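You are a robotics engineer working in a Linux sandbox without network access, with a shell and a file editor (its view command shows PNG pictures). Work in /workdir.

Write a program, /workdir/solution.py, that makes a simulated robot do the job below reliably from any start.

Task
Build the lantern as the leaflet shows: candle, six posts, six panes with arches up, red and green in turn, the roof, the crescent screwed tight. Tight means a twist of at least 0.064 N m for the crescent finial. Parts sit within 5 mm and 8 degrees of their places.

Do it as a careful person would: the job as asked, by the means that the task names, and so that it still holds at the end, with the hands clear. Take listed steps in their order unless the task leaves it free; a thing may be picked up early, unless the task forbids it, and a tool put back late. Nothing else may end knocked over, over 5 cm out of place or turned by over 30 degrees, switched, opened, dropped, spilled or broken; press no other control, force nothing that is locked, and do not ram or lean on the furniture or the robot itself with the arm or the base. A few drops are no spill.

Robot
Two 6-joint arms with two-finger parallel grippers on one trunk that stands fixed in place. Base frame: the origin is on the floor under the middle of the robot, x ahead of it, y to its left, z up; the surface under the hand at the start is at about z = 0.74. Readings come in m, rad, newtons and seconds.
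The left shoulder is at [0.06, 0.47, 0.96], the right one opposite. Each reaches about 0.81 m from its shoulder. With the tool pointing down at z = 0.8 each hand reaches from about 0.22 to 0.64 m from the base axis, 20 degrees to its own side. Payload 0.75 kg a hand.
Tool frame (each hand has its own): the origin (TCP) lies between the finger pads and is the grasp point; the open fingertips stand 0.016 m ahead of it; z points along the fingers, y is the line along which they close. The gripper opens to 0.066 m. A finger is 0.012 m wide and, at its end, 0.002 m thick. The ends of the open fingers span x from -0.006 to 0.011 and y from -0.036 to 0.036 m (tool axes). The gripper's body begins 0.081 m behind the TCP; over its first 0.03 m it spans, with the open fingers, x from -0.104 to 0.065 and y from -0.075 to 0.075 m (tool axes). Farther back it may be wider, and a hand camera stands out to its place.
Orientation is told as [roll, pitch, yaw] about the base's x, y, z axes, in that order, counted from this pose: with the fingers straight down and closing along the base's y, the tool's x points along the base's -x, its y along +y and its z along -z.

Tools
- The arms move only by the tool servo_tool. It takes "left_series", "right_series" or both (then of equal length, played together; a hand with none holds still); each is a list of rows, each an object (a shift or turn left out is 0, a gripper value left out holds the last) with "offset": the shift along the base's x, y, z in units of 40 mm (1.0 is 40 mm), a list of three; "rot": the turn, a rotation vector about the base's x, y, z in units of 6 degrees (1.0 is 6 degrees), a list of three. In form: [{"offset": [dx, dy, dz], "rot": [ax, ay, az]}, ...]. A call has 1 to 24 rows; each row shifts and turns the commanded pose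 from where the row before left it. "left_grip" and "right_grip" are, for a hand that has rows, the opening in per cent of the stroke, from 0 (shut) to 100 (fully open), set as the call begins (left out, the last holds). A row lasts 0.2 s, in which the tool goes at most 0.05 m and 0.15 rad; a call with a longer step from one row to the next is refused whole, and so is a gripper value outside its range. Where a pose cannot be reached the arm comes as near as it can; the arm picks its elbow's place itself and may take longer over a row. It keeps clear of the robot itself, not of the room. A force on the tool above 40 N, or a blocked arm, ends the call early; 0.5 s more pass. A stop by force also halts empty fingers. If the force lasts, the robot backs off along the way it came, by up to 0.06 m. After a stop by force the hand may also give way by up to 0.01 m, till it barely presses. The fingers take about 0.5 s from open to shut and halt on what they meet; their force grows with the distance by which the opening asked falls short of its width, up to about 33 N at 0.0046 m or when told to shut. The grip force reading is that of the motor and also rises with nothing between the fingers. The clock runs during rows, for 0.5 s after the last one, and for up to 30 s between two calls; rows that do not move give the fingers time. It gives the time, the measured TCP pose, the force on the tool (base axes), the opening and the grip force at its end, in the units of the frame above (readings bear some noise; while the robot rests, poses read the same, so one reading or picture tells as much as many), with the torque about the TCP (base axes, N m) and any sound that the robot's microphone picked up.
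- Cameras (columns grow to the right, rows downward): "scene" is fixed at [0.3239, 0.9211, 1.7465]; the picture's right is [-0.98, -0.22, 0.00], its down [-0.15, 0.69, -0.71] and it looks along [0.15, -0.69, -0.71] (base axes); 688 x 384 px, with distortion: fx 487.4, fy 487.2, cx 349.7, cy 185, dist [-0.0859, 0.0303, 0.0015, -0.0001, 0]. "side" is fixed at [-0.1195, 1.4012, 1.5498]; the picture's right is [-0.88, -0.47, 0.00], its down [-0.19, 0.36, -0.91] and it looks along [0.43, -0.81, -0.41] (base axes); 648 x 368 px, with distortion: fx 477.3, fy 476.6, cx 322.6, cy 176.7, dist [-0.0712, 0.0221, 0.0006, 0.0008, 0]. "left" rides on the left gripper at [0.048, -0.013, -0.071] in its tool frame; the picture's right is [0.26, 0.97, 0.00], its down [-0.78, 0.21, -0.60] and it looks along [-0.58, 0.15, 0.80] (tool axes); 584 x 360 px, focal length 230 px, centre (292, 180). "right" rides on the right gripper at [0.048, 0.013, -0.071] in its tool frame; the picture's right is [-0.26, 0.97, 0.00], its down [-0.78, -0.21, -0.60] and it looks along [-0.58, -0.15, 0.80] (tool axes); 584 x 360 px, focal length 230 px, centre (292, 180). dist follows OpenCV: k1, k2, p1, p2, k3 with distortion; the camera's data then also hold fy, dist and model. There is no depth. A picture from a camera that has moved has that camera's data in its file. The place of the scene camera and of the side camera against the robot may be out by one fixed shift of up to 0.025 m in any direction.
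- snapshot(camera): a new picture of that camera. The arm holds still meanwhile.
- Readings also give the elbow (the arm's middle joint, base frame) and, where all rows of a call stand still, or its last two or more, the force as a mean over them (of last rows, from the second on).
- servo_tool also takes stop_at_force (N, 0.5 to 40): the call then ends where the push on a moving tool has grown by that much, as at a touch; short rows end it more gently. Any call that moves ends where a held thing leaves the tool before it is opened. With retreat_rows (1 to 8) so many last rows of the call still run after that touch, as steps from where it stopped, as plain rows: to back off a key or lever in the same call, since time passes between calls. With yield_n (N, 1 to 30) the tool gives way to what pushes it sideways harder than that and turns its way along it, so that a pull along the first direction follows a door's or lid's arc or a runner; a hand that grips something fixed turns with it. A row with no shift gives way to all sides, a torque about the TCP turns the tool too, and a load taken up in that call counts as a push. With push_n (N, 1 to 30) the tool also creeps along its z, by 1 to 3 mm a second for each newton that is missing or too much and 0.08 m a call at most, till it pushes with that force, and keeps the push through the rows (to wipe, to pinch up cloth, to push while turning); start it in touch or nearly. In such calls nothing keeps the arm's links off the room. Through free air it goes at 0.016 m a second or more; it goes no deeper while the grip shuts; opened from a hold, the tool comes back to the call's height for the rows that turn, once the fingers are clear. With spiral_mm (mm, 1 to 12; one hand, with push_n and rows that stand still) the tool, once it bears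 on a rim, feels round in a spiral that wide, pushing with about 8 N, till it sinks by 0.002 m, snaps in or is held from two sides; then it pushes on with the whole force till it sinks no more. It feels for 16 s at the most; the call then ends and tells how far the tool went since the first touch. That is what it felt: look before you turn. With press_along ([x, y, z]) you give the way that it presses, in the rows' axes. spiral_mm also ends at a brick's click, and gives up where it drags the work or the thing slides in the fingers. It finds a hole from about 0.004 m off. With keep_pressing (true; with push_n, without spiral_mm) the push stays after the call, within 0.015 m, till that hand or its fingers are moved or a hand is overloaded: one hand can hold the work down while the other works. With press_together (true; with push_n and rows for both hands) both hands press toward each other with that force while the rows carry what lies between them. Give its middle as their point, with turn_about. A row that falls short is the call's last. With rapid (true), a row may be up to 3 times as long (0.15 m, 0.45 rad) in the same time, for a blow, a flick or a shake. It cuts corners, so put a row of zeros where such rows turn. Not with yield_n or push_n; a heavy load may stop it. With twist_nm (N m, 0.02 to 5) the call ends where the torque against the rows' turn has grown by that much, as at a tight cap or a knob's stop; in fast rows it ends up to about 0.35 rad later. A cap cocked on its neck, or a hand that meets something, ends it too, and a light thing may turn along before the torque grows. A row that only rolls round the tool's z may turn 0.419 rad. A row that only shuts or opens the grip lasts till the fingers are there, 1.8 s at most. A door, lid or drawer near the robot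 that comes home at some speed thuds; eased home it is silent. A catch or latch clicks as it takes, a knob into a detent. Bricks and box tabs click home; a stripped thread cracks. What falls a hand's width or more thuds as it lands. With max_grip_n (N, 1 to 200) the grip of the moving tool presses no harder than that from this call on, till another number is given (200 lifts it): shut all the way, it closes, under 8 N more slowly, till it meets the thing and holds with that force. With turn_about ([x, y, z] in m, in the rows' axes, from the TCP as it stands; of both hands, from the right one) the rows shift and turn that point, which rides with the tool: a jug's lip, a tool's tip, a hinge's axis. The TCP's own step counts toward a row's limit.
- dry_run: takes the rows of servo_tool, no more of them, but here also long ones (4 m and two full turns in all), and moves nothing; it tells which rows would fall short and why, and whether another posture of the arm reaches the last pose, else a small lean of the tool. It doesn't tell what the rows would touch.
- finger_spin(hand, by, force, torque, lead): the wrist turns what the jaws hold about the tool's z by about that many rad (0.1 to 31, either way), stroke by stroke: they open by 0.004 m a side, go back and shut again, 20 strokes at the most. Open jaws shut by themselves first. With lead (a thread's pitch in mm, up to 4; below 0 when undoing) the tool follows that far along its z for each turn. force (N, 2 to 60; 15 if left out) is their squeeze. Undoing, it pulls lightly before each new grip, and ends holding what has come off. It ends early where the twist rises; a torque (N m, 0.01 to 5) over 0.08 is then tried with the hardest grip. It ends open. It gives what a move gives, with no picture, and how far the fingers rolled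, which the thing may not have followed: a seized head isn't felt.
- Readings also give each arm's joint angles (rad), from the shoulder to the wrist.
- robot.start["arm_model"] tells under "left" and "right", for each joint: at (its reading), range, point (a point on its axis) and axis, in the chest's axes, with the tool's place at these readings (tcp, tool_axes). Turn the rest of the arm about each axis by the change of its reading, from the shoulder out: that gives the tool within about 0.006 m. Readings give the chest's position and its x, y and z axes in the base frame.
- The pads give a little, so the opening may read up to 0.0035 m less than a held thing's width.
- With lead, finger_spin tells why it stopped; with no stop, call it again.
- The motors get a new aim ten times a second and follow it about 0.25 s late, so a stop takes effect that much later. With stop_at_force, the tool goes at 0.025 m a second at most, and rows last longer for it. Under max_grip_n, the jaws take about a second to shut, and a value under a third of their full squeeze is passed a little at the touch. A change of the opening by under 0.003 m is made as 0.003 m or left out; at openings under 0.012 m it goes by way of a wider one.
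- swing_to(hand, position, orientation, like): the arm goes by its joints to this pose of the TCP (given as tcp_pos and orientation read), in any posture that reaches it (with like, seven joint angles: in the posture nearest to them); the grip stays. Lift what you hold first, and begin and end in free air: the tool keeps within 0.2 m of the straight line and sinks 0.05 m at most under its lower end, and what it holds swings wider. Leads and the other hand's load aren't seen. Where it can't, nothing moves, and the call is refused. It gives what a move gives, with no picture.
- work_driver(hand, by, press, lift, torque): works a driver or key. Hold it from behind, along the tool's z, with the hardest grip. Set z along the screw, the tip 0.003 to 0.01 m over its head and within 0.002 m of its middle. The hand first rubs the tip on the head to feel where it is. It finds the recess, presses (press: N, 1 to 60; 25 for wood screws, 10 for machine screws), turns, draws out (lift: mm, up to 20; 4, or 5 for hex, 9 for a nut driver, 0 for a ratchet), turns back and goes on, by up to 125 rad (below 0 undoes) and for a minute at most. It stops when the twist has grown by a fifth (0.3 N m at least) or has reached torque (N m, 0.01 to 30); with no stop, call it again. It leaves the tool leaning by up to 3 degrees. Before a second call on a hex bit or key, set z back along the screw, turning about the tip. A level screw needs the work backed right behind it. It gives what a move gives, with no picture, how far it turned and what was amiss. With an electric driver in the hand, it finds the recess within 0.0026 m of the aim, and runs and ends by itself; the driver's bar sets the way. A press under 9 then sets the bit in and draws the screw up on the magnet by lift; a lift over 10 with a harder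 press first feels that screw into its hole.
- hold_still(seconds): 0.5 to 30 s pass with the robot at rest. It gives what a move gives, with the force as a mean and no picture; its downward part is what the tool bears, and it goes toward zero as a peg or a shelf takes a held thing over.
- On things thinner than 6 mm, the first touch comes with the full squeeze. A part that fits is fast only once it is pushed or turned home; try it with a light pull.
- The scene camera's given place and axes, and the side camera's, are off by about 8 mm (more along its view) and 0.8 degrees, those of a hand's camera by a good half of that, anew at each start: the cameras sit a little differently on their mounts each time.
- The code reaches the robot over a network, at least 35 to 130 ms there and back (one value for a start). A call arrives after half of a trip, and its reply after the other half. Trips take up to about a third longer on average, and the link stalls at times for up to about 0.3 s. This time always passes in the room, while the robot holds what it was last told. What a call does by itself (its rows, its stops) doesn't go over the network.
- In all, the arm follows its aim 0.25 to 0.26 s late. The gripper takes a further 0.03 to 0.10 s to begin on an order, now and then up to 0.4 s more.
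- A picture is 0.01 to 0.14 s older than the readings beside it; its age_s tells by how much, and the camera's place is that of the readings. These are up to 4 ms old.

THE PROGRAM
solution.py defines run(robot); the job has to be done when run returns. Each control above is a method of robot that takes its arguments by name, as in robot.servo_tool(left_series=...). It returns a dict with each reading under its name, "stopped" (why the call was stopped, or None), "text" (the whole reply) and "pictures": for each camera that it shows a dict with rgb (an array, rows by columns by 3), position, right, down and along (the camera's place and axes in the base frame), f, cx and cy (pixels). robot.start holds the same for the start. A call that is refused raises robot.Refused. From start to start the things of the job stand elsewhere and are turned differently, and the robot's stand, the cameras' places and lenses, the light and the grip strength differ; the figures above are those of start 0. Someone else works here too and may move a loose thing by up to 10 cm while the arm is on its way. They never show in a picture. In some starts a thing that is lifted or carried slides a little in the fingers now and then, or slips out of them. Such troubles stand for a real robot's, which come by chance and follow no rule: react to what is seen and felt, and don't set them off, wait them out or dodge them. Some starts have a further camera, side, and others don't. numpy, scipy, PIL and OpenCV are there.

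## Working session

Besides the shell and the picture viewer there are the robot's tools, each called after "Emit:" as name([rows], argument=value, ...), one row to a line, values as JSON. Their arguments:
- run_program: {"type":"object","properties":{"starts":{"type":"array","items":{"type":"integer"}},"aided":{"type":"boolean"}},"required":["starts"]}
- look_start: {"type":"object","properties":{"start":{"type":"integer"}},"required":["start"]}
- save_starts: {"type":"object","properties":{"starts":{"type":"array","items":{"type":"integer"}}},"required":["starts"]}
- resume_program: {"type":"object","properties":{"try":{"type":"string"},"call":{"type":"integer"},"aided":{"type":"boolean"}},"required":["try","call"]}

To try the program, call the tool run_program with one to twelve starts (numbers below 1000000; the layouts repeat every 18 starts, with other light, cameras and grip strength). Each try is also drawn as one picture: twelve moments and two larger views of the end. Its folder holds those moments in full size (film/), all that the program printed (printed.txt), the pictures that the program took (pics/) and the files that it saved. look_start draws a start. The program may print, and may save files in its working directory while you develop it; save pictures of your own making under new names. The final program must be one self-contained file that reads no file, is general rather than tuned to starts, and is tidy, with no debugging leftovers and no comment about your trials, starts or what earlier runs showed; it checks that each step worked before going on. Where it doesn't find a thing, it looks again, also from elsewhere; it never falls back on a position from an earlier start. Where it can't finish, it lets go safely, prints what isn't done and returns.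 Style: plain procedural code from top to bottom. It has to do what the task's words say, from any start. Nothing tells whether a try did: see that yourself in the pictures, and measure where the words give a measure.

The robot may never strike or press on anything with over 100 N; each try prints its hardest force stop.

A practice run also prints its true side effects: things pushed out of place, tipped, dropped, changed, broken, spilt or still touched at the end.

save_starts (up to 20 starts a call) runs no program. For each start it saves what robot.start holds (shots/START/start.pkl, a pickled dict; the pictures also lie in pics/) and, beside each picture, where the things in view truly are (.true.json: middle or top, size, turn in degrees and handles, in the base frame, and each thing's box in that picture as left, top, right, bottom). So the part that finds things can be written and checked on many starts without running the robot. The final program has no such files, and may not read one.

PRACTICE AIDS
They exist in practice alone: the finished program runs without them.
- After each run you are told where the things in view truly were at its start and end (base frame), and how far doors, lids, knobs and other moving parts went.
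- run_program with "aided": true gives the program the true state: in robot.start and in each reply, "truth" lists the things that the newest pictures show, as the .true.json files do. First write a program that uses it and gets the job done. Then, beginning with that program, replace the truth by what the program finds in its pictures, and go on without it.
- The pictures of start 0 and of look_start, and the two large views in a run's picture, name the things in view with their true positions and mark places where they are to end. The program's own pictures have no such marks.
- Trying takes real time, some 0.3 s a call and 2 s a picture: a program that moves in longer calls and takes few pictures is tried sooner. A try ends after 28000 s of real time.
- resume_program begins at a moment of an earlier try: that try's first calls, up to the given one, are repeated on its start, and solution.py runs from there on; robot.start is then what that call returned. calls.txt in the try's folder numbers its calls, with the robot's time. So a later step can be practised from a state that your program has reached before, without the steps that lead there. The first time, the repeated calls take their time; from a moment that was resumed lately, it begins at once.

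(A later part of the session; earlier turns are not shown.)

```bash
cd /workdir; cat src/10_geometry* src/20_shapes* src/30_belief*
```

```text
"""Builds the lantern: candle, six posts, six panes, the roof and the crescent.

The hand cameras fit edge models of the parts to their pictures. One Kalman filter takes these
fits and keeps the poses of all parts together with the errors of the arms' own readings.
Every step is planned from that belief, looked at before it is done and checked afterwards.
Lengths are in metres and angles in radians; a pose is a 4 x 4 matrix.
"""
from contextlib import suppress
from functools import lru_cache
from itertools import islice, product
from types import SimpleNamespace

import cv2
import numpy as np
from scipy.sparse.csgraph import dijkstra
from scipy.spatial.transform import Rotation

# ---------------------------------------------------------------- poses

X, Y, Z = np.eye(3)


def turn(vector):
    return cv2.Rodrigues(np.asarray(vector, float))[0]


def turn_vector(matrix):
    return Rotation.from_matrix(matrix).as_rotvec()


def pose(place=(0, 0, 0), axes=np.eye(3)):
    result = np.eye(4)
    result[:3, 3] = place
    result[:3, :3] = axes
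    return result


def shift(x=0.0, y=0.0, z=0.0):
    return pose((x, y, z))


def spin(axis, angle):
    return pose(axes=turn(axis * angle))


def inverse(frame):
    return pose(-frame[:3, :3].T @ frame[:3, 3], frame[:3, :3].T)


def apply(frame, points):
    return points @ frame[:3, :3].T + frame[:3, 3]


def from_step(step):
    """The pose of a step: three shifts and a rotation vector."""
    return pose(step[:3], turn(step[3:]))


def to_step(frame):
    return np.r_[frame[:3, 3], turn_vector(frame[:3, :3])]


def adjoint(frame):
    """Turns small steps in the frame's own axes into steps in its parent's axes."""
    result = np.zeros((6, 6))
    result[:3, :3] = result[3:, 3:] = frame[:3, :3]
    result[:3, 3:] = np.cross(frame[:3, 3], frame[:3, :3].T).T
    return result


def length(vectors):
    return np.linalg.norm(vectors, axis=-1)


def unit(vectors):
    return vectors / np.maximum(length(vectors), 1e-12)[..., None]


def heading(vector):
    return np.arctan2(vector[1], vector[0])


def wrap(angle, period=2 * np.pi):
    return (angle + period / 2) % period - period / 2


# ---------------------------------------------------------------- arm kinematics

HANDS = ("left", "right")
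SIDE = {"left": 1, "right": -1}
OTHER = {"left": "right", "right": "left"}
SHOULDER = {hand: np.array([0.06, 0.47 * SIDE[hand], 0.96]) for hand in HANDS}
LINKS = np.array([[0, 0, 0], [0, 0, 0], [0.06, 0, 0.3], [0, 0, 0.2], [0, 0, 0.1], [0, 0, 0]])
JOINT_AXES = np.array([Z, Y, Y, Z, Y, Z])
UPPER_ARM, FOREARM, WRIST_TO_TCP = np.hypot(0.06, 0.3), 0.3, 0.1997


def arm_chain(hand, joints):
    """The tool's pose, and a point on each joint's axis with that axis."""
    place, axes, points, directions = SHOULDER[hand], np.eye(3), [], []
    for link, axis, angle in zip(LINKS, JOINT_AXES, joints):
        place = place + axes @ link
        points.append(place)
        directions.append(axes @ axis)
        axes = axes @ turn(axis * angle)
    return pose(place + WRIST_TO_TCP * axes[:, 2], axes), np.array(points), np.array(directions)


def arm_joints(hand, tool):
    """The joint angles for a tool pose, elbow up; out of reach, those of the stretched arm."""
    wrist = tool[:3, 3] - WRIST_TO_TCP * tool[:3, 2] - SHOULDER[hand]
    crank = np.arctan2(0.06, 0.3)
    bend = np.arccos(np.clip((wrist @ wrist - UPPER_ARM ** 2 - FOREARM ** 2) / (2 * UPPER_ARM * FOREARM), -1, 1))
    shoulder = (np.arctan2(length(wrist[:2]), wrist[2]) - crank
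                - np.arctan2(FOREARM * np.sin(bend), UPPER_ARM + FOREARM * np.cos(bend)))
    rest = (turn(Z * heading(wrist)) @ turn(Y * (shoulder + bend + crank))).T @ tool[:3, :3]
    return np.array([heading(wrist), shoulder, bend + crank, heading(rest[:, 2]),
                     np.arccos(np.clip(rest[2, 2], -1, 1)), np.arctan2(rest[2, 1], -rest[2, 0])])


def camera_mount(hand):
    """The hand camera as drawn, in the tool's frame."""
    side = SIDE[hand]
    along = unit(np.array([-0.5769, 0.1528 * side, 0.8024]))
    down = unit(np.cross(along, [0.256 * side, 0.9666, 0]))
    return pose((0.048, -0.0127 * side, -0.071), np.c_[np.cross(down, along), down, along])


# ---------------------------------------------------------------- shapes of the things
# A shape has edge points to match, round walls whose outline depends on the viewpoint,
# and convex solids that hide what lies behind them.

POST_RADIUS, POST_LENGTH = 0.006, 0.115
PANE_WIDTH, PANE_THICKNESS, PANE_HEIGHT = 0.047, 0.003, 0.112
SOCKET_CIRCLE, BASE_FLOOR, WELL_TOP, SLOT_TOP, SOCKET_TOP = 0.068, 0.012, 0.0172, 0.0255, 0.0316
SLOT_CIRCLE = SOCKET_CIRCLE * np.cos(np.pi / 6)
RACK_FLOOR = 0.008
CANDLE_RADIUS, CANDLE_HEIGHT = 0.0187, 0.05
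KNOB_RADIUS, KNOB_TOP, STUD_TOP = 0.0126, 0.078, 0.088
NUT_RADIUS, NUT_HEIGHT = 0.0132, 0.0118

# What a thing's colour adds to the background's, as a direction in red, green and blue.
CONTRAST = {"brass": (0.6, 0.4, -1.0), "white": (0.8, 0.4, -0.2), "wax": (0, 0, 0), "black": (-0.5, -0.5, -0.5),
            "red": (0.5, -0.4, -0.7), "green": (-0.3, 0.3, -0.8)}
DARKER = (-1.0, -1.0, -1.0)


def new_shape(colour):
    return SimpleNamespace(colour=colour, edges=[], rounds=[], solids=[])


def corners(radius, z, count=6, centre=(0, 0)):
    angles = np.arange(count) * 2 * np.pi / count
    return np.c_[centre[0] + radius * np.cos(angles), centre[1] + radius * np.sin(angles), np.full(count, z)]


def rectangle(x0, x1, y0, y1, z):
    return np.array([[x0, y0, z], [x1, y0, z], [x1, y1, z], [x0, y1, z]])


def add_points(shape, points, along, contrast=(0, 0, 0), normal=Z):
    """Adds edge points; contrast is the change of colour toward their left, seen from the normal's side."""
    along = np.broadcast_to(along, points.shape)
    shape.edges.append(np.c_[points, along, np.cross(normal, along), np.broadcast_to(contrast, points.shape)])


def add_edge(shape, start, end, spacing=0.005, **look):
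    count = max(1, round(length(end - start) / spacing))
    add_points(shape, start + np.outer((np.arange(count) + 0.5) / count, end - start), unit(end - start), **look)


def add_outline(shape, outline, spacing=0.005, **look):
    for start, end in zip(outline, np.roll(outline, -1, axis=0)):
        add_edge(shape, start, end, spacing, **look)


def add_circle(shape, radius, z, count=20, centre=(0, 0), **look):
    add_points(shape, corners(radius, z, count, centre), np.cross(Z, corners(1, 0, count)), **look)


def add_solid(shape, lower, upper):
    """Adds the convex solid between two outlines that run anticlockwise as seen from the upper one."""
    up = np.cross(lower[1] - lower[0], lower[2] - lower[1])
    normals = unit(np.vstack([np.cross(np.roll(lower, -1, axis=0) - lower, upper - lower), up, -up]))
    planes = np.c_[normals, -(normals * np.vstack([lower, upper[0], lower[0]])).sum(1)]
    shape.solids.append((planes, np.vstack([lower, upper])))


def add_block(shape, lower, upper, spacing=0.005):
    """Adds a solid with all its edges."""
    add_solid(shape, lower, upper)
    add_outline(shape, lower, spacing)
    add_outline(shape, upper, spacing)
    for start, end in zip(lower, upper):
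        add_edge(shape, start, end, spacing)


def add_round(shape, radius, z0, z1, centre=(0, 0), top_radius=None, spacing=0.004):
    """Adds an upright cylinder or cone."""
    top_radius = top_radius or radius
    count = max(2, round((z1 - z0) / spacing))
    for part in (np.arange(count) + 0.5) / count:
        shape.rounds.append((*centre, z0 + part * (z1 - z0), radius + part * (top_radius - radius),
                             (top_radius - radius) / (z1 - z0)))
    add_solid(shape, corners(radius, z0, 12, centre), corners(top_radius, z1, 12, centre))


def finish(shape):
    """Packs a shape into arrays, with a cloud of surface points and a sphere round it all."""
    shape.edges = np.vstack(shape.edges or [np.zeros((0, 12))])
    shape.rounds = np.array(shape.rounds).reshape(-1, 5)
    most = max(len(planes) for planes, _ in shape.solids)
    shape.planes = np.array([np.resize(planes, (most, 4)) for planes, _ in shape.solids], np.float32)
    cloud = []
    for _, ends in shape.solids:
        lower, upper = np.split(ends, 2)
        for start, end in zip(np.vstack([lower, lower, upper]), np.vstack([upper, np.roll(lower, 1, 0), np.roll(upper, 1, 0)])):
            cloud.append(np.linspace(start, end, 1 + int(np.ceil(length(end - start) / 0.006))))
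    cloud = np.vstack(cloud)
    shape.cloud = cloud[np.unique(np.round(cloud / 0.003), axis=0, return_index=True)[1]]
    shape.vertices = np.vstack([ends for _, ends in shape.solids])
    shape.centre = (cloud.min(0) + cloud.max(0)) / 2
    shape.radius = length(cloud - shape.centre).max()
    return shape


def socket_pose(index):
    return spin(Z, index * np.pi / 3) @ shift(SOCKET_CIRCLE, 0, BASE_FLOOR)


def slot_pose(index):
    """Where a pane stands in the base: its x runs along the slot, its y across."""
    return spin(Z, (index + 0.5) * np.pi / 3) @ shift(SLOT_CIRCLE, 0, BASE_FLOOR) @ spin(Z, np.pi / 2)


def base_shape():
    shape = new_shape("brass")
    levels = [corners(*level) for level in ((0.094, 0), (0.094, 0.0045), (0.089, 0.0075), (0.089, BASE_FLOOR))]
    for level in levels:
        add_outline(shape, level, 0.007)
    for lower, upper in zip(levels, levels[1:]):
        add_solid(shape, lower, upper)
    for index in range(6):
        centre = socket_pose(index)[:2, 3]
        add_round(shape, 0.0096, BASE_FLOOR, 0.031, centre, spacing=0.005)
        add_circle(shape, 0.0096, SOCKET_TOP, 16, centre)
        add_circle(shape, POST_RADIUS, 0.031, 16, centre, contrast=DARKER)
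        for wall in (slot_pose(index), slot_pose(index) @ spin(Z, np.pi)):
            lower, upper = (apply(wall, rectangle(-0.023, 0.023, 0.0016, 0.0046, z)) for z in (0, SLOT_TOP - BASE_FLOOR))
            add_solid(shape, lower, upper)
            add_edge(shape, upper[1], upper[0], 0.007, contrast=DARKER)
            add_edge(shape, upper[2], upper[3], 0.007)
            add_edge(shape, lower[2], lower[3], 0.007)
    add_solid(shape, corners(0.0222, BASE_FLOOR, 12), corners(0.0222, WELL_TOP, 12))
    add_circle(shape, 0.02, WELL_TOP, 28)
    add_circle(shape, 0.0222, WELL_TOP, 28)
    return finish(shape)


def post_shape():
    shape = new_shape("brass")
    add_round(shape, POST_RADIUS, 0, POST_LENGTH)
    add_circle(shape, POST_RADIUS - 0.0003, 0.0003, 16)
    add_circle(shape, POST_RADIUS - 0.0003, POST_LENGTH - 0.0003, 24)
    return finish(shape)


def star(radius, height):
    return corners(1, 0, 16) * np.tile([radius, 0.56 * radius], 8)[:, None] + Y * height


def pane_shape(colour):
    """The pane's x runs along its width; both faces show two stars under an arch, in gold."""
    shape = new_shape(colour)
    x, y = PANE_WIDTH / 2, PANE_THICKNESS / 2
    add_block(shape, rectangle(-x, x, -y, y, 0), rectangle(-x, x, -y, y, PANE_HEIGHT))
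    gold = np.array({"red": (0.0, 1.0, 0.0), "green": (1.0, 0.0, 0.0)}[colour])
    half = np.array([[16.55, 12.1, 0], [16.55, 72, 0], [15.3, 79.9, 0], [10.8, 86.6, 0], [3, 92.1, 0], [0, 98.6, 0]]) / 1000
    arch = np.vstack([half, half[-2::-1] * (-1, 1, 1)])
    frame = np.array([[19.6, 84, 0], [19.6, 108, 0], [-19.6, 108, 0], [-19.6, 84, 0]]) / 1000
    for face in (spin(X, np.pi / 2) @ shift(z=y), spin(Z, np.pi) @ spin(X, np.pi / 2) @ shift(z=y)):
        for outline, contrast in ((star(0.0108, 0.065), gold), (star(0.0061, 0.0336), gold), (arch, -gold)):
            add_outline(shape, apply(face, outline), contrast=contrast, normal=face[:3, 2])
        for start, end in zip(frame, frame[1:]):
            add_edge(shape, apply(face, start), apply(face, end), contrast=-gold, normal=face[:3, 2])
    return finish(shape)


def candle_shape():
    shape = new_shape("wax")
    add_round(shape, CANDLE_RADIUS, 0, CANDLE_HEIGHT)
    add_circle(shape, CANDLE_RADIUS, 0, 32)
    add_circle(shape, CANDLE_RADIUS, CANDLE_HEIGHT, 32)
    add_circle(shape, 0.0146, CANDLE_HEIGHT, 24)
    add_solid(shape, corners(0.003, CANDLE_HEIGHT), corners(0.0015, 0.066))
    return finish(shape)


def roof_shape():
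    shape = new_shape("brass")
    add_block(shape, corners(0.0845, 0), corners(0.0845, 0.0164))
    tiers = [corners(*tier) for tier in ((0.07, 0.0164), (0.064, 0.0323), (0.046, 0.0485), (0.016, 0.0605))]
    for lower, upper in zip(tiers, tiers[1:]):
        add_solid(shape, lower, upper)
        add_outline(shape, lower)
        for start, end in zip(lower, upper):
            add_edge(shape, start, end)
    add_round(shape, KNOB_RADIUS, 0.0605, KNOB_TOP, spacing=0.002)
    add_circle(shape, KNOB_RADIUS, KNOB_TOP, 28)
    add_circle(shape, KNOB_RADIUS, 0.0605, 20)
    add_round(shape, 0.003, KNOB_TOP, STUD_TOP, spacing=0.002)
    add_circle(shape, 0.003, STUD_TOP, 10)
    return finish(shape)


def finial_shape():
    """The nut's hole is at the origin; the crescent lies in the plane y = 0."""
    shape = new_shape("brass")
    add_round(shape, NUT_RADIUS, 0, NUT_HEIGHT, spacing=0.002)
    add_circle(shape, NUT_RADIUS, 0, 32)
    add_circle(shape, 0.003, 0, 12, contrast=DARKER)
    add_circle(shape, NUT_RADIUS, NUT_HEIGHT, 32)
    add_round(shape, 0.0112, NUT_HEIGHT, 0.0195, top_radius=0.0034, spacing=0.002)
    add_round(shape, 0.0034, 0.0195, 0.0217, spacing=0.002)
    centre, hollow = Z * 0.0388, Z * 0.0441
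    angles = np.linspace(-2.5, 2.5, 13)
    outer = centre + 0.0171 * np.c_[np.sin(angles), 0 * angles, -np.cos(angles)]
    inner = hollow + 0.0127 * unit(outer - hollow)
    for index in range(12):
        piece = np.array([outer[index], outer[index + 1], inner[index + 1], inner[index]])
        add_solid(shape, piece + Y * 0.0015, piece - Y * 0.0015)
        for face in (piece + Y * 0.0015, piece - Y * 0.0015):
            add_edge(shape, face[0], face[1], 0.003)
            add_edge(shape, face[2], face[3], 0.003)
    return finish(shape)


POST_PLACES = [shift(x, y, RACK_FLOOR) for x in (-0.03, 0.03) for y in (-0.06, 0, 0.06)]
PANE_PLACES = [shift(x, y, RACK_FLOOR) @ spin(Z, np.pi / 2) for y in (-0.0425, 0.0425) for x in (-0.075, 0, 0.075)]


def post_rack_shape():
    shape = new_shape("white")
    add_block(shape, *(rectangle(-0.05, 0.05, -0.08, 0.08, z) for z in (0, RACK_FLOOR)))
    for place in POST_PLACES:
        add_round(shape, 0.01, RACK_FLOOR, 0.026, place[:2, 3], spacing=0.01)
        add_circle(shape, 0.01, 0.026, 10, place[:2, 3])
    return finish(shape)


def pane_rack_shape():
    shape = new_shape("white")
    add_block(shape, *(rectangle(-0.0947, 0.0947, -0.075, 0.075, z) for z in (0, RACK_FLOOR)))
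    for place in PANE_PLACES:
        lower, upper = (apply(place, rectangle(-0.025, 0.025, -0.004, 0.004, z)) for z in (0, 0.016))
        add_solid(shape, lower, upper)
        add_outline(shape, upper, 0.01)
    return finish(shape)


def add_box(shape, x0, x1, y0, y1, z0, z1):
    add_solid(shape, rectangle(x0, x1, y0, y1, z0), rectangle(x0, x1, y0, y1, z1))


@lru_cache(maxsize=None)
def fingers_shape(opening):
    """Both fingers in the tool's frame."""
    shape = new_shape("black")
    for side in (1, -1):
        root, tip, knuckle, carriage = (
            ((outline + Y * opening / 2) * (1, side, 1))[::side]
            for outline in (rectangle(-0.0248, 0.0215, 0.0058, 0.031, -0.05), rectangle(-0.0015, 0.0088, 0, 0.0002, 0.0159),
                            rectangle(-0.024, 0.03, 0.005, 0.033, -0.047), rectangle(-0.028, 0.038, 0.002, 0.036, -0.082)))
        add_solid(shape, root, tip)
        add_solid(shape, carriage, knuckle)
        add_edge(shape, tip[0], tip[1], 0.001)
        for start, end in zip(root, tip):
            if start[0] > 0 or abs(start[1]) < opening / 2 + 0.01:
                add_edge(shape, 0.6 * start + 0.4 * end, end, 0.002)
    return finish(shape)


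def palm_shape():
    """The gripper behind its fingers: rail, camera, the housing opposite, and wrist."""
    shape = new_shape("black")
    add_box(shape, -0.034, 0.036, -0.076, 0.076, -0.12, -0.081)
    add_box(shape, 0.036, 0.068, -0.026, 0.026, -0.095, -0.066)
    add_box(shape, -0.118, -0.034, -0.028, 0.028, -0.15, -0.081)
    add_box(shape, -0.036, 0.036, -0.036, 0.036, -0.23, -0.12)
    return finish(shape)


def turning_palm_shape():
    """The room that the gripper needs to turn about its fingers."""
    shape = new_shape("black")
    add_solid(shape, corners(0.125, -0.15, 12), corners(0.125, -0.081, 12))
    add_solid(shape, corners(0.075, -0.081, 12), corners(0.075, -0.05, 12))
    add_box(shape, -0.036, 0.036, -0.036, 0.036, -0.23, -0.15)
    return finish(shape)


def limb_shape():
    shape = new_shape("black")
    add_box(shape, -0.035, 0.035, -0.035, 0.035, -0.03, 0.33)
    return finish(shape)


def stand_shape():
    """The beam that carries both arms."""
    shape = new_shape("black")
    add_box(shape, 0.05, 0.215, -0.62, 0.62, 0.78, 0.835)
    return finish(shape)


def leaflet_shape():
    """The room kept free for the leaflet, behind the mat's far edge."""
    shape = new_shape("white")
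    add_solid(shape, rectangle(0.04, 0.2, -0.4, 0.4, 0), rectangle(0.09, 0.2, -0.4, 0.4, 0.25))
    return finish(shape)


def all_shapes():
    return {"base": base_shape(), "post": post_shape(), "red pane": pane_shape("red"), "green pane": pane_shape("green"),
            "candle": candle_shape(), "roof": roof_shape(), "crescent": finial_shape(),
            "post rack": post_rack_shape(), "pane rack": pane_rack_shape(), "palm": palm_shape(),
            "turning palm": turning_palm_shape(), "limb": limb_shape(), "stand": stand_shape(), "leaflet": leaflet_shape()}


SHAPES = all_shapes()


# ---------------------------------------------------------------- the belief
# Frames form a tree: mat and hands at the root, cameras on the hands, parts on the mat, in a
# hand or on the base. Each has six uncertain numbers; each arm has six joint offsets more.

FRAMES = {}
ARMS = {}
BELIEF = SimpleNamespace()
WOBBLE = np.array([0.0004] * 3 + [0.0025] * 3)  # what joint offsets leave unexplained of a hand's pose


def spread(along, around):
    return np.r_[np.broadcast_to(along, 3), np.broadcast_to(around, 3)]


def new_slot(sigmas):
    size = len(BELIEF.cov)
    BELIEF.cov = np.pad(BELIEF.cov, (0, 6))
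    BELIEF.cov[size:, size:] = np.diag(np.square(sigmas))
    return slice(size, size + 6)


def add_frame(name, parent, local, sigmas, kind=None):
    FRAMES[name] = SimpleNamespace(parent=parent, local=local, slot=new_slot(sigmas), kind=kind, home=(parent, local))


def reset_belief():
    FRAMES.clear()
    BELIEF.cov = np.zeros((0, 0))
    BELIEF.random = np.random.default_rng(0)
    BELIEF.mat_outline = None
    add_frame("mat", None, shift(0.45, 0, 0.752), spread((0, 0, 0.004), (0.002, 0.002, 0)))
    for hand in HANDS:
        ARMS[hand] = SimpleNamespace(offsets=np.zeros(6), slot=new_slot(np.full(6, 0.035)), joints=None, opening=0.066, palm="palm")
        add_frame(hand + " stand", None, np.eye(4), spread(0.001, 0))
        add_frame(hand, hand + " stand", np.eye(4), WOBBLE)
        add_frame(hand + " camera", hand, camera_mount(hand), spread((0.004, 0.004, 0.008), 0.008))


def locate(name):
    """A frame's pose in the base frame, and how that pose moves with the belief's numbers."""
    if name is None:
        return np.eye(4), np.zeros((6, len(BELIEF.cov)))
    frame = FRAMES[name]
    world, slopes = locate(frame.parent)
    if name in ARMS:
        tool, points, axes = arm_chain(name, ARMS[name].joints + ARMS[name].offsets)
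        slopes[:, ARMS[name].slot] = np.c_[np.cross(points, axes), axes].T
        world = world @ tool
    world = world @ frame.local
    slopes[:, frame.slot] = adjoint(world)
    return world, slopes


def where(name):
    return locate(name)[0]


def relate(name, origin):
    """A frame's pose in another frame, and how it moves, in its own axes, with the belief's numbers."""
    (world, slopes), (origin_world, origin_slopes) = locate(name), locate(origin)
    return inverse(origin_world) @ world, adjoint(inverse(world)) @ (slopes - origin_slopes)


def doubt(name, origin):
    """The covariance of a frame's pose against another frame."""
    slopes = relate(name, origin)[1]
    return slopes @ BELIEF.cov @ slopes.T


def learn(name, origin, weight, pull):
    """Kalman update with a measured step of a frame against another: its weight matrix and weight times step."""
    slopes = relate(name, origin)[1]
    shared = BELIEF.cov @ slopes.T
    gain = shared @ np.linalg.inv(np.eye(6) + weight @ slopes @ shared)
    change = gain @ pull
    cov = BELIEF.cov - gain @ weight @ shared.T
    BELIEF.cov = (cov + cov.T) / 2 + np.diag(np.square(0.04 * change))  # a large step is not quite linear
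    for frame in FRAMES.values():
        frame.local = frame.local @ from_step(change[frame.slot])
    for arm in ARMS.values():
        arm.offsets = arm.offsets + change[arm.slot]


def assume(name, origin, local, sigmas):
    """Takes it as known, to within sigmas, that a frame has this pose in another."""
    weight = np.diag(1 / np.square(sigmas))
    learn(name, origin, weight, weight @ to_step(inverse(relate(name, origin)[0]) @ local))


def loosen(name, sigmas, pivot=np.eye(4)):
    """Allows for a thing having moved by about so much along and round the axes of a pose in its frame."""
    slot, root = FRAMES[name].slot, adjoint(pivot) * sigmas
    BELIEF.cov[slot, slot] += root @ root.T


def slack(name, size):
    """The covariance of a thing having moved by about this size, in the ways that its support allows."""
    frame, shape = FRAMES[name], shape_of(name)
    if frame.parent in HANDS:
        pivot, sigmas = inverse(frame.local), (1, 0.03, 1, 0.3, 15, 0.3)
    elif frame.parent == "mat":
        pivot = inverse(frame.local) @ pose(apply(frame.local, shape.centre))
        sigmas = (1, 1, 0.05, 0.5, 0.5, 0.6 / shape.radius)
    else:
        pivot, sigmas = np.eye(4), (0.3, 0.3, 0.5, 8, 8, 4)
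    root = adjoint(pivot) * sigmas * size
    return root @ root.T


def slacken(name, size):
    slot = FRAMES[name].slot
    BELIEF.cov[slot, slot] += slack(name, size)


def put(name, parent, local, sigmas):
    """Forgets what was known of a frame and gives it a new pose."""
    frame = FRAMES[name]
    frame.parent, frame.local = parent, local
    BELIEF.cov[frame.slot] = BELIEF.cov[:, frame.slot] = 0
    loosen(name, sigmas)


def attach(name, parent):
    """From now on the frame rides with another parent."""
    frame = FRAMES[name]
    frame.local, slopes = relate(name, parent)
    frame.parent = parent
    BELIEF.cov[frame.slot] = slopes @ BELIEF.cov
    BELIEF.cov[:, frame.slot] = BELIEF.cov @ slopes.T


def note_joints(hand, joints):
    """Takes a new reading of an arm; the farther it has moved, the less holds of its last wobble."""
    arm, frame = ARMS[hand], FRAMES[hand]
    if arm.joints is not None:
        kept = np.exp(-np.abs(joints - arm.joints) @ (2.5, 2.5, 1.5, 1, 1, 0.5))
        frame.local = from_step(kept * to_step(frame.local))
        BELIEF.cov[frame.slot] *= kept
        BELIEF.cov[:, frame.slot] *= kept
        loosen(hand, WOBBLE * np.sqrt(1 - kept ** 2))
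    arm.joints = joints


def things():
    """The names of the things whose place is known."""
    return [name for name, frame in FRAMES.items() if frame.kind and any(rides_on(name, root) for root in ("mat", *HANDS))]


def rides_on(name, ancestor):
    parent = FRAMES[name].parent
    return parent is not None and (parent == ancestor or rides_on(parent, ancestor))


def held_by(hand):
    return next((name for name in things() if FRAMES[name].parent == hand), None)


def shape_of(name):
    return fingers_shape(round(ARMS[name].opening, 4)) if name in ARMS else SHAPES[FRAMES[name].kind]


def arm_parts(hand, joints, opening):
    """An arm's shapes with their poses, fingers first, for these readings."""
    tool, points, axes = arm_chain(hand, joints + ARMS[hand].offsets)
    tool = FRAMES[hand + " stand"].local @ tool @ FRAMES[hand].local
    parts = [(fingers_shape(round(opening, 4)), tool), (SHAPES[ARMS[hand].palm], tool)]
    for start, end in ((points[2], points[4]), (points[1], points[2])):
        along = unit(end - start)
        parts.append((SHAPES["limb"], pose(start, np.c_[np.cross(axes[1], along), axes[1], along])))
    return parts
```

```bash
cd /workdir; cat src/40_vision* src/50_motion*
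```

```text
# ---------------------------------------------------------------- fitting shapes to pictures

PICTURE_NOISE = np.array([0.00015] * 3 + [0.0008] * 3)  # of a camera's pose, anew in each picture
GOOD_FIT = 0.5
NUDGE = 0.004  # how far a thing may have moved unnoticed and still be fitted


def new_shot(hand, picture):
    shot = SimpleNamespace(hand=hand, camera=hand + " camera", joints=ARMS[hand].joints, focal=picture["f"], rgb=picture["rgb"],
                           centre=np.array([picture["cx"], picture["cy"]]) - 0.5,
                           size=np.array(picture["rgb"].shape[1::-1]))
    shot.image = cv2.GaussianBlur(np.sqrt(shot.rgb.astype(np.float32) / 255), (0, 0), 0.5)
    return shot


def project(shot, points):
    return shot.focal * points[..., :2] / np.maximum(points[..., 2:], 1e-3) + shot.centre


def in_picture(shot, points, border=4):
    pixels = project(shot, points)
    return (points[..., 2] > 0.02) & ((pixels > border) & (pixels < shot.size - 1 - border)).all(-1)


def hidden(shape, points, eye, margin):
    """Which points lie behind the shape's solids, grown by the margin; all in the shape's frame."""
    result = np.zeros(len(points), bool)
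    rays = unit(points - eye)
    near = length(np.cross(shape.centre - eye, rays)) < shape.radius + 2 * abs(margin)
    if near.any():
        planes = shape.planes.transpose(1, 0, 2)
        at_point = planes[..., :3] @ points[near].T.astype(np.float32) + (planes[..., 3:] - np.float32(margin))
        closing = (planes[..., :3] @ eye + planes[..., 3] - margin).astype(np.float32)[..., None] - at_point
        crossing = -at_point / np.where(closing == 0, np.float32(1e-9), closing)
        enter, leave = np.where(closing < 0, crossing, 0).max(0), np.where(closing >= 0, crossing, 1).min(0)
        result[near] = (np.maximum(enter, 0) < np.minimum(leave, 1)).any(0)
    return result


def edges_from(shape, eye):
    """A shape's edge points together with the outlines of its round walls as seen from the eye."""
    centres, radii, slopes = shape.rounds[:, :3], shape.rounds[:, 3], shape.rounds[:, 4]
    toward = eye - centres
    cosine = (radii + slopes * toward[:, 2]) / np.maximum(length(toward[:, :2]), 1e-6)
    rows = [shape.edges]
    for side in (-1, 1):
        angle = heading(toward.T) + side * np.arccos(np.clip(cosine, -1, 1))
        outward = np.c_[np.cos(angle), np.sin(angle), 0 * angle]
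        outline = np.c_[centres + radii[:, None] * outward, unit(Z + slopes[:, None] * outward), np.zeros((len(angle), 6))]
        rows.append(outline[np.abs(cosine) < 0.95])
    return np.vstack(rows)


def scenery(hand, name):
    """What may hide a thing from a hand's camera, but for that hand: each shape with its pose and a margin."""
    other = OTHER[hand]
    return ([(shape, frame, 0.001) for shape, frame in arm_parts(other, ARMS[other].joints, ARMS[other].opening)]
            + [(shape_of(thing), where(thing), 0.0006) for thing in things() if thing != name])


def obstacles(shot, name):
    """All that may hide a thing in a shot, in the camera's frame."""
    camera = inverse(where(shot.camera))
    fingers = [] if name == shot.hand else [(shape_of(shot.hand), where(shot.hand), 0.0006)]
    return [(shape, camera @ frame, margin) for shape, frame, margin in fingers + scenery(shot.hand, name)]


def unhidden(points, blockers):
    """Which points, given in the camera's frame, no blocker hides."""
    free = np.ones(len(points), bool)
    for shape, frame, margin in blockers:
        back = inverse(frame)
        free[free] = ~hidden(shape, apply(back, points[free]), back[:3, 3], margin)
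    return free


def visible_edges(shot, shape, seen, blockers):
    """The edge points in view with the shape at a pose in the camera's frame, and how each should look."""
    back = inverse(seen)
    eye = back[:3, 3]
    rows = edges_from(shape, eye)
    rays = unit(rows[:, :3] - eye)
    grazing = rows[:, 9:].any(1) & (np.abs((np.cross(rows[:, 3:6], rows[:, 6:9]) * rays).sum(1)) < 0.3)
    rows = rows[in_picture(shot, apply(seen, rows[:, :3])) & (length(np.cross(rows[:, 3:6], rays)) > 0.25) & ~grazing]
    rows = rows[~hidden(shape, rows[:, :3], eye, -0.00025)]
    rows = rows[unhidden(apply(seen, rows[:, :3]), blockers)]
    points, near = rows[:, :3], apply(seen, rows[:, :3])
    pixels = project(shot, near)
    normals = unit(project(shot, apply(seen, points + 1e-4 * rows[:, 3:6])) - pixels)[:, ::-1] * (-1, 1)
    aside = np.c_[normals, 0 * normals[:, 0]] * near[:, 2:] * 1.2 / shot.focal
    ahead, behind = (hidden(shape, apply(back, 3 * (near + side * aside)), eye, 0) for side in (1, -1))
    inward = ahead.astype(int) - behind
    marked = rows[:, 9:].any(1)
    leftward = np.sign(((project(shot, apply(seen, points + 1e-4 * rows[:, 6:9])) - pixels) * normals).sum(1))
    contrast = np.where(marked[:, None], leftward[:, None] * rows[:, 9:], np.outer(inward, CONTRAST[shape.colour]))
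    push = np.c_[normals, -(normals * near[:, :2]).sum(1) / near[:, 2]] * shot.focal / near[:, 2:] @ seen[:3, :3]
    return SimpleNamespace(points=points, pixels=pixels, normals=normals, inward=inward, marked=marked, contrast=contrast,
                           slopes=np.c_[push, np.cross(points, push)])


def sample(image, pixels):
    flat = pixels.reshape(len(pixels), -1, 2).astype(np.float32)
    values = cv2.remap(image, flat[..., 0], flat[..., 1], cv2.INTER_CUBIC, borderMode=cv2.BORDER_REPLICATE)
    return values.reshape(pixels.shape[:-1] + image.shape[2:])


def edge_peaks(shot, edges, reach):
    """For each edge point, the best colour steps within reach pixels across it: their offsets and worth."""
    offsets = np.arange(-reach - 1, reach + 1.01, 0.5)
    across, along = edges.normals[:, None, None], edges.normals[:, None, None, ::-1] * (-1, 1)
    colours = sample(shot.image, edges.pixels[:, None, None] + offsets[:, None, None] * across
                     + np.array([[-1], [0], [1]]) * along).mean(2)
    steps = colours[:, 2:] - colours[:, :-2]
    agreement = (steps[:, 1:-1] @ edges.contrast[:, :, None])[..., 0]
    worth = np.where(edges.contrast.any(1)[:, None], np.clip(0.25 + 25 * agreement, 0.1, 1.5), 0.5)
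    worth = np.where(edges.marked[:, None], np.where(agreement > 0, 1.0, 0.02), worth)
    before, here, after = (length(steps)[:, part] for part in (slice(-2), slice(1, -1), slice(2, None)))
    worth = np.where((here >= before) & (here > after) & (here > 0.02), worth * np.minimum(here / 0.15, 1), 0)
    places = offsets[2:-2] + 0.25 * np.clip((before - after) / np.minimum(before - 2 * here + after, -1e-9), -1, 1)
    best = np.argsort(-worth, axis=1)[:, :8]
    return np.take_along_axis(places, best, 1), np.take_along_axis(worth, best, 1)


def search_step(slopes, places, worth, cov, reach):
    """An annealed random search for the step, of this covariance, that lays the edge points on peaks."""
    root = np.linalg.cholesky(cov + 1e-14 * np.eye(6))
    _, strengths, directions = np.linalg.svd(slopes @ root / np.sqrt(len(slopes)), full_matrices=False)
    effect = (slopes @ root @ directions.T).astype(np.float32)
    grid = np.arange(-reach, reach + 0.01, 0.25, dtype=np.float32)
    rows = np.arange(len(slopes)) * len(grid)
    tries, width = np.zeros((1, len(strengths))), 1.0
    for blur in (4, 3, 2.2, 1.6, 1.2, 0.9, 0.7):
        if blur > reach / 2:
            continue
        near = np.exp(-0.5 * np.square((grid - places[:, :, None].astype(np.float32)) / blur))
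        reward = np.log1p(6 * (worth[:, :, None].astype(np.float32) * near).max(1))
        reward[:, [0, -1]] = 0
        for _ in range(2):
            jumps = BELIEF.random.normal(size=(400, len(strengths))) * width * BELIEF.random.uniform(0.2, 1, (400, 1))
            tries = np.vstack([tries, tries[BELIEF.random.integers(len(tries), size=400)] + jumps])
            cells = np.clip(((tries.astype(np.float32) @ effect.T + reach) * 4 + 0.5).astype(np.int32), 0, len(grid) - 1)
            scores = reward.ravel()[rows + cells].sum(1) - 1.5 * np.square(tries).sum(1)
            tries = tries[np.argsort(-scores)[:30]]
            width = np.minimum(0.7, 0.8 * blur / np.maximum(strengths, 1e-9))
    return root @ directions.T @ tries[0]


def fit_shape(shot, shape, expected, cov, blockers):
    """Fits a shape near its expected pose in the camera's frame; None if too little of it is in view."""
    prior = np.linalg.inv(cov + 1e-12 * np.eye(6))
    seen, reach = expected, None
    while reach != 3:
        edges = visible_edges(shot, shape, seen, blockers)
        slopes = edges.slopes
        if len(slopes) < 12:
            return None
        scatter = np.sqrt(np.mean(((slopes @ cov) * slopes).sum(1)))
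        reach = int(np.clip(2 + 3 * scatter, 5, 24)) if reach is None else 6 if reach > 9 else 3
        places, worth = edge_peaks(shot, edges, reach)
        so_far, step = to_step(inverse(expected) @ seen), np.zeros(6)
        if reach > 3:
            window = np.linalg.inv(prior + slopes.T @ slopes / len(slopes) / (reach / 2) ** 2)
            step = search_step(slopes, places, worth, window, reach)
        for blur in (1, 1, 0.8, 0.7, 0.7, 0.7):
            likely = worth * np.exp(-0.5 * np.square((places - (slopes @ step)[:, None]) / blur))
            gaps = places[np.arange(len(places)), likely.argmax(1)]
            trust = likely.max(1) / (likely.max(1) + 0.1)
            weight = slopes.T @ (trust[:, None] * slopes)
            step = np.linalg.solve(weight + prior, slopes.T @ (trust * gaps) - prior @ so_far)
        seen = seen @ from_step(step)
    return SimpleNamespace(seen=seen, edges=edges, trust=trust, gaps=gaps - slopes @ step, quality=trust.mean(), weight=weight,
                           pull=slopes.T @ (trust * (gaps + slopes @ so_far)), step=so_far + step,
                           surprise=np.sqrt((so_far + step) @ prior @ (so_far + step)))


def fit_floor(name):
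    """The covariance that no fit gets below: a shape is only so true, and a held thing gives in the pads."""
    frame = FRAMES[name]
    give = adjoint(inverse(frame.local)) * (0, 0.0002, 0, 0.006, 0, 0.006) * (frame.parent in HANDS)
    return np.diag(np.square(spread(0.0001, 0.001))) + give @ give.T


def fit_thing(shot, name, moved=0.0):
    """Fits a thing where the belief expects it, allowing for it having moved by about so much."""
    cov = doubt(name, shot.camera) + fit_floor(name) + (slack(name, moved) if moved else 0)
    return fit_shape(shot, shape_of(name), relate(name, shot.camera)[0], cov, obstacles(shot, name))


def accept(shot, name, fit):
    floor = np.linalg.inv(np.eye(6) + fit.weight @ fit_floor(name))
    learn(name, shot.camera, floor @ fit.weight, floor @ fit.pull)


def merit(fit):
    """A fit's quality, less something for resting on few points or lying far from what was expected."""
    return 0.0 if fit is None else fit.quality - 2 / len(fit.trust) - 0.02 * max(0, fit.surprise - 3) ** 2


def see(shot, name):
    """Corrects the belief by a shot, if the thing shows in it at or near its expected place."""
    fit, nudged = fit_thing(shot, name), fit_thing(shot, name, NUDGE)
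    if nudged and merit(nudged) - 0.04 - 4 / len(nudged.trust) > merit(fit):
        fit = nudged
    log_fit(shot, name, fit, fit is nudged)
    if merit(fit) < GOOD_FIT:
        return False
    if fit is nudged:
        slacken(name, NUDGE)
    accept(shot, name, fit)
    return True


# ---------------------------------------------------------------- moving the arms

LINK = SimpleNamespace()
FULL_OPENING = 0.066
ROW_SHIFT, ROW_TURN = 0.04, np.radians(6)  # the units of a row
FINGERS_DOWN = np.diag([-1.0, 1, -1])  # the tool's axes at orientation zero
PLAY = np.array([0.002, 0.018, 0.007, 0.0025, 0.003, 0.003])  # how far a joint's command leads it, for friction
SAG = np.array([0, -0.018, 0, 0, 0, 0])  # and for the arm's weight
LEAST_STEP = np.array([0.0005, 0.001, 0.001, 0.002, 0.001, 0.002])  # a joint is not asked for less


class Trouble(Exception):
    """A step did not go as planned."""


class NoPath(Trouble):
    """An arm cannot get to a pose without touching something."""


def take_readings(reply):
    LINK.reply = reply
    for hand, arm in ARMS.items():
        axes = Rotation.from_euler("xyz", reply[hand + "_orientation"]).as_matrix() @ FINGERS_DOWN
        note_joints(hand, arm_joints(hand, pose(reply[hand + "_tcp_pos"], axes)))
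        arm.opening = reply[hand + "_gripper_width"]


def connect(robot):
    LINK.robot, LINK.lenses = robot, {}
    reset_belief()
    take_readings(robot.start)
    for hand, arm in ARMS.items():
        arm.sag, arm.aim = SAG.copy(), arm.joints + SAG
        LINK.lenses[hand] = new_shot(hand, robot.start["pictures"][hand])


def joints_for(hand, tool):
    """The readings at which the tool truly has this pose."""
    frame = FRAMES[hand]
    return arm_joints(hand, inverse(FRAMES[frame.parent].local) @ tool @ inverse(frame.local)) - ARMS[hand].offsets


def tool_at(hand, joints):
    frame = FRAMES[hand]
    return FRAMES[frame.parent].local @ arm_chain(hand, joints + ARMS[hand].offsets)[0] @ frame.local


def rows_to(hand, aim):
    """The rows that take an arm's command to new joint angles."""
    arm = ARMS[hand]
    before, after, arm.aim = arm_chain(hand, arm.aim)[0], arm_chain(hand, aim)[0], aim
    offset, rotation = after[:3, 3] - before[:3, 3], turn_vector(after[:3, :3] @ before[:3, :3].T)
    count = 1 + int(max(length(offset) / 0.049, length(rotation) / 0.148))
    return count * [{"offset": (offset / count / ROW_SHIFT).tolist(), "rot": (rotation / count / ROW_TURN).tolist()}]


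def servo(hand, rows, opening=None, **options):
    """Plays rows; a stop on the way is trouble."""
    if opening is not None:
        options[hand + "_grip"] = 100 * min(opening / FULL_OPENING, 1)
    for first in range(0, len(rows), 24):
        take_readings(LINK.robot.servo_tool(**{hand + "_series": rows[first:first + 24]}, **options))
        if LINK.reply["stopped"]:
            ARMS[hand].aim = ARMS[hand].joints
            raise Trouble(LINK.reply["stopped"])


def swing(hand, joints):
    """Goes to a posture by the joints, which also makes the arm's command exactly known."""
    arm, tool = ARMS[hand], arm_chain(hand, joints)[0]
    like = np.insert(joints * (-SIDE[hand], 1, 1, -SIDE[hand], 1, -SIDE[hand]), 2, 0)
    orientation = Rotation.from_matrix(tool[:3, :3] @ FINGERS_DOWN).as_euler("xyz")
    take_readings(LINK.robot.swing_to(hand=hand, position=tool[:3, 3].tolist(), orientation=orientation.tolist(), like=like.tolist()))
    arm.aim = joints


def follow(hand, path, free=True, **options):
    """Goes through joint readings, one to a row, with each joint's command leading it by its friction.

    In free air, how far the joints end behind their commands is kept for the next move.
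    """
    arm = ARMS[hand]
    start, reached, way, rows = arm.joints, arm.joints, np.zeros(6), []
    for joints in path:
        moves = np.abs(joints - reached) > LEAST_STEP
        way, reached = np.where(moves, np.sign(joints - reached), way), np.where(moves, joints, reached)
        lead = np.where(way == 0, np.clip(arm.aim - reached - arm.sag, -PLAY, PLAY), way * PLAY)
        rows += rows_to(hand, reached + arm.sag + lead)
    arm.sent = reached
    servo(hand, rows + [{}], **options)
    if free:
        lag = reached - arm.joints
        if np.abs(lag).max() > 0.12:
            raise Trouble(f"the {hand} arm did not get where it was sent")
        arm.sag = arm.sag + np.abs(way) * lag * (0.6 if np.abs(arm.joints - start).max() > 0.2 else 0.35)


def straight_path(hand, start, goal, speed):
    """Joint readings, a row apart, on the straight line between two tool poses."""
    step = to_step(inverse(start) @ goal)
    count = 1 + int(max(length(step[:3]) / (0.2 * speed), length(step[3:]) / min(0.13, 1.5 * speed)))
    return [joints_for(hand, start @ from_step(step * part)) for part in np.arange(1, count + 1) / count]


def joint_path(hand, start, goal, speed, row_turn=0.135):
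    """Joint readings, a row apart, with all joints turning evenly."""
    parts = np.linspace(0, 1, 9)
    tools = [arm_chain(hand, start + part * (goal - start))[0] for part in parts]
    steps = np.array([to_step(inverse(before) @ after) for before, after in zip(tools, tools[1:])])
    rows = np.r_[0, np.cumsum(np.maximum(length(steps[:, :3]) / (0.2 * speed), length(steps[:, 3:]) / row_turn))]
    count = 1 + int(rows[-1])
    return [start + part * (goal - start) for part in np.interp(np.arange(1, count + 1) / count * rows[-1], rows, parts)]


def move_straight(hand, goal, speed=0.06, **options):
    path = straight_path(hand, where(hand), goal, speed)
    if path[-1][2] < 0.4 or np.abs(np.diff([ARMS[hand].joints] + path, axis=0)).max() > 0.6:
        raise Trouble(f"the {hand} arm cannot go straight there")
    follow(hand, path, **options)


def push_to(hand, goal, speed=0.03):
    """Takes the command straight on to a pose, from where it was last sent, whatever the tool may touch."""
    follow(hand, straight_path(hand, tool_at(hand, ARMS[hand].sent), goal, speed), free=False)


def relax(hand):
    """Takes the command back to where the arm is, so that it presses on nothing."""
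    follow(hand, [ARMS[hand].joints], free=False)


def sideways(hand, tip, step):
    """The turns of waist and wrist that move a point which rides with the tool by a level step."""
    arm = ARMS[hand]
    _, points, axes = arm_chain(hand, arm.joints + arm.offsets)
    effects = np.cross(axes, apply(where(hand), tip) - points)[[0, 4], :2]
    waist, wrist = np.linalg.lstsq(effects.T, step[:2], rcond=0.1)[0]
    return np.array([waist, 0, 0, 0, wrist, 0])


def line_up(hand, goal, tip, tolerance, tries=4):
    """Nudges waist and wrist till a point that rides with the tool is plumb with its place at the goal."""
    for _ in range(tries):
        miss = (apply(goal, tip) - apply(where(hand), tip))[:2]
        if length(miss) < tolerance:
            break
        follow(hand, [ARMS[hand].joints + sideways(hand, tip, miss)])


def set_grip(hand, opening, **options):
    servo(hand, [{}], opening, **options)


def take_shot(hand):
    loosen(hand, PICTURE_NOISE)
    return new_shot(hand, LINK.robot.snapshot(camera=hand)["pictures"][hand])


def look(hand, *names):
    """Takes a picture and corrects the belief of these things; returns those that it showed."""
    shot = take_shot(hand)
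    return [name for name in names if see(shot, name)]
```

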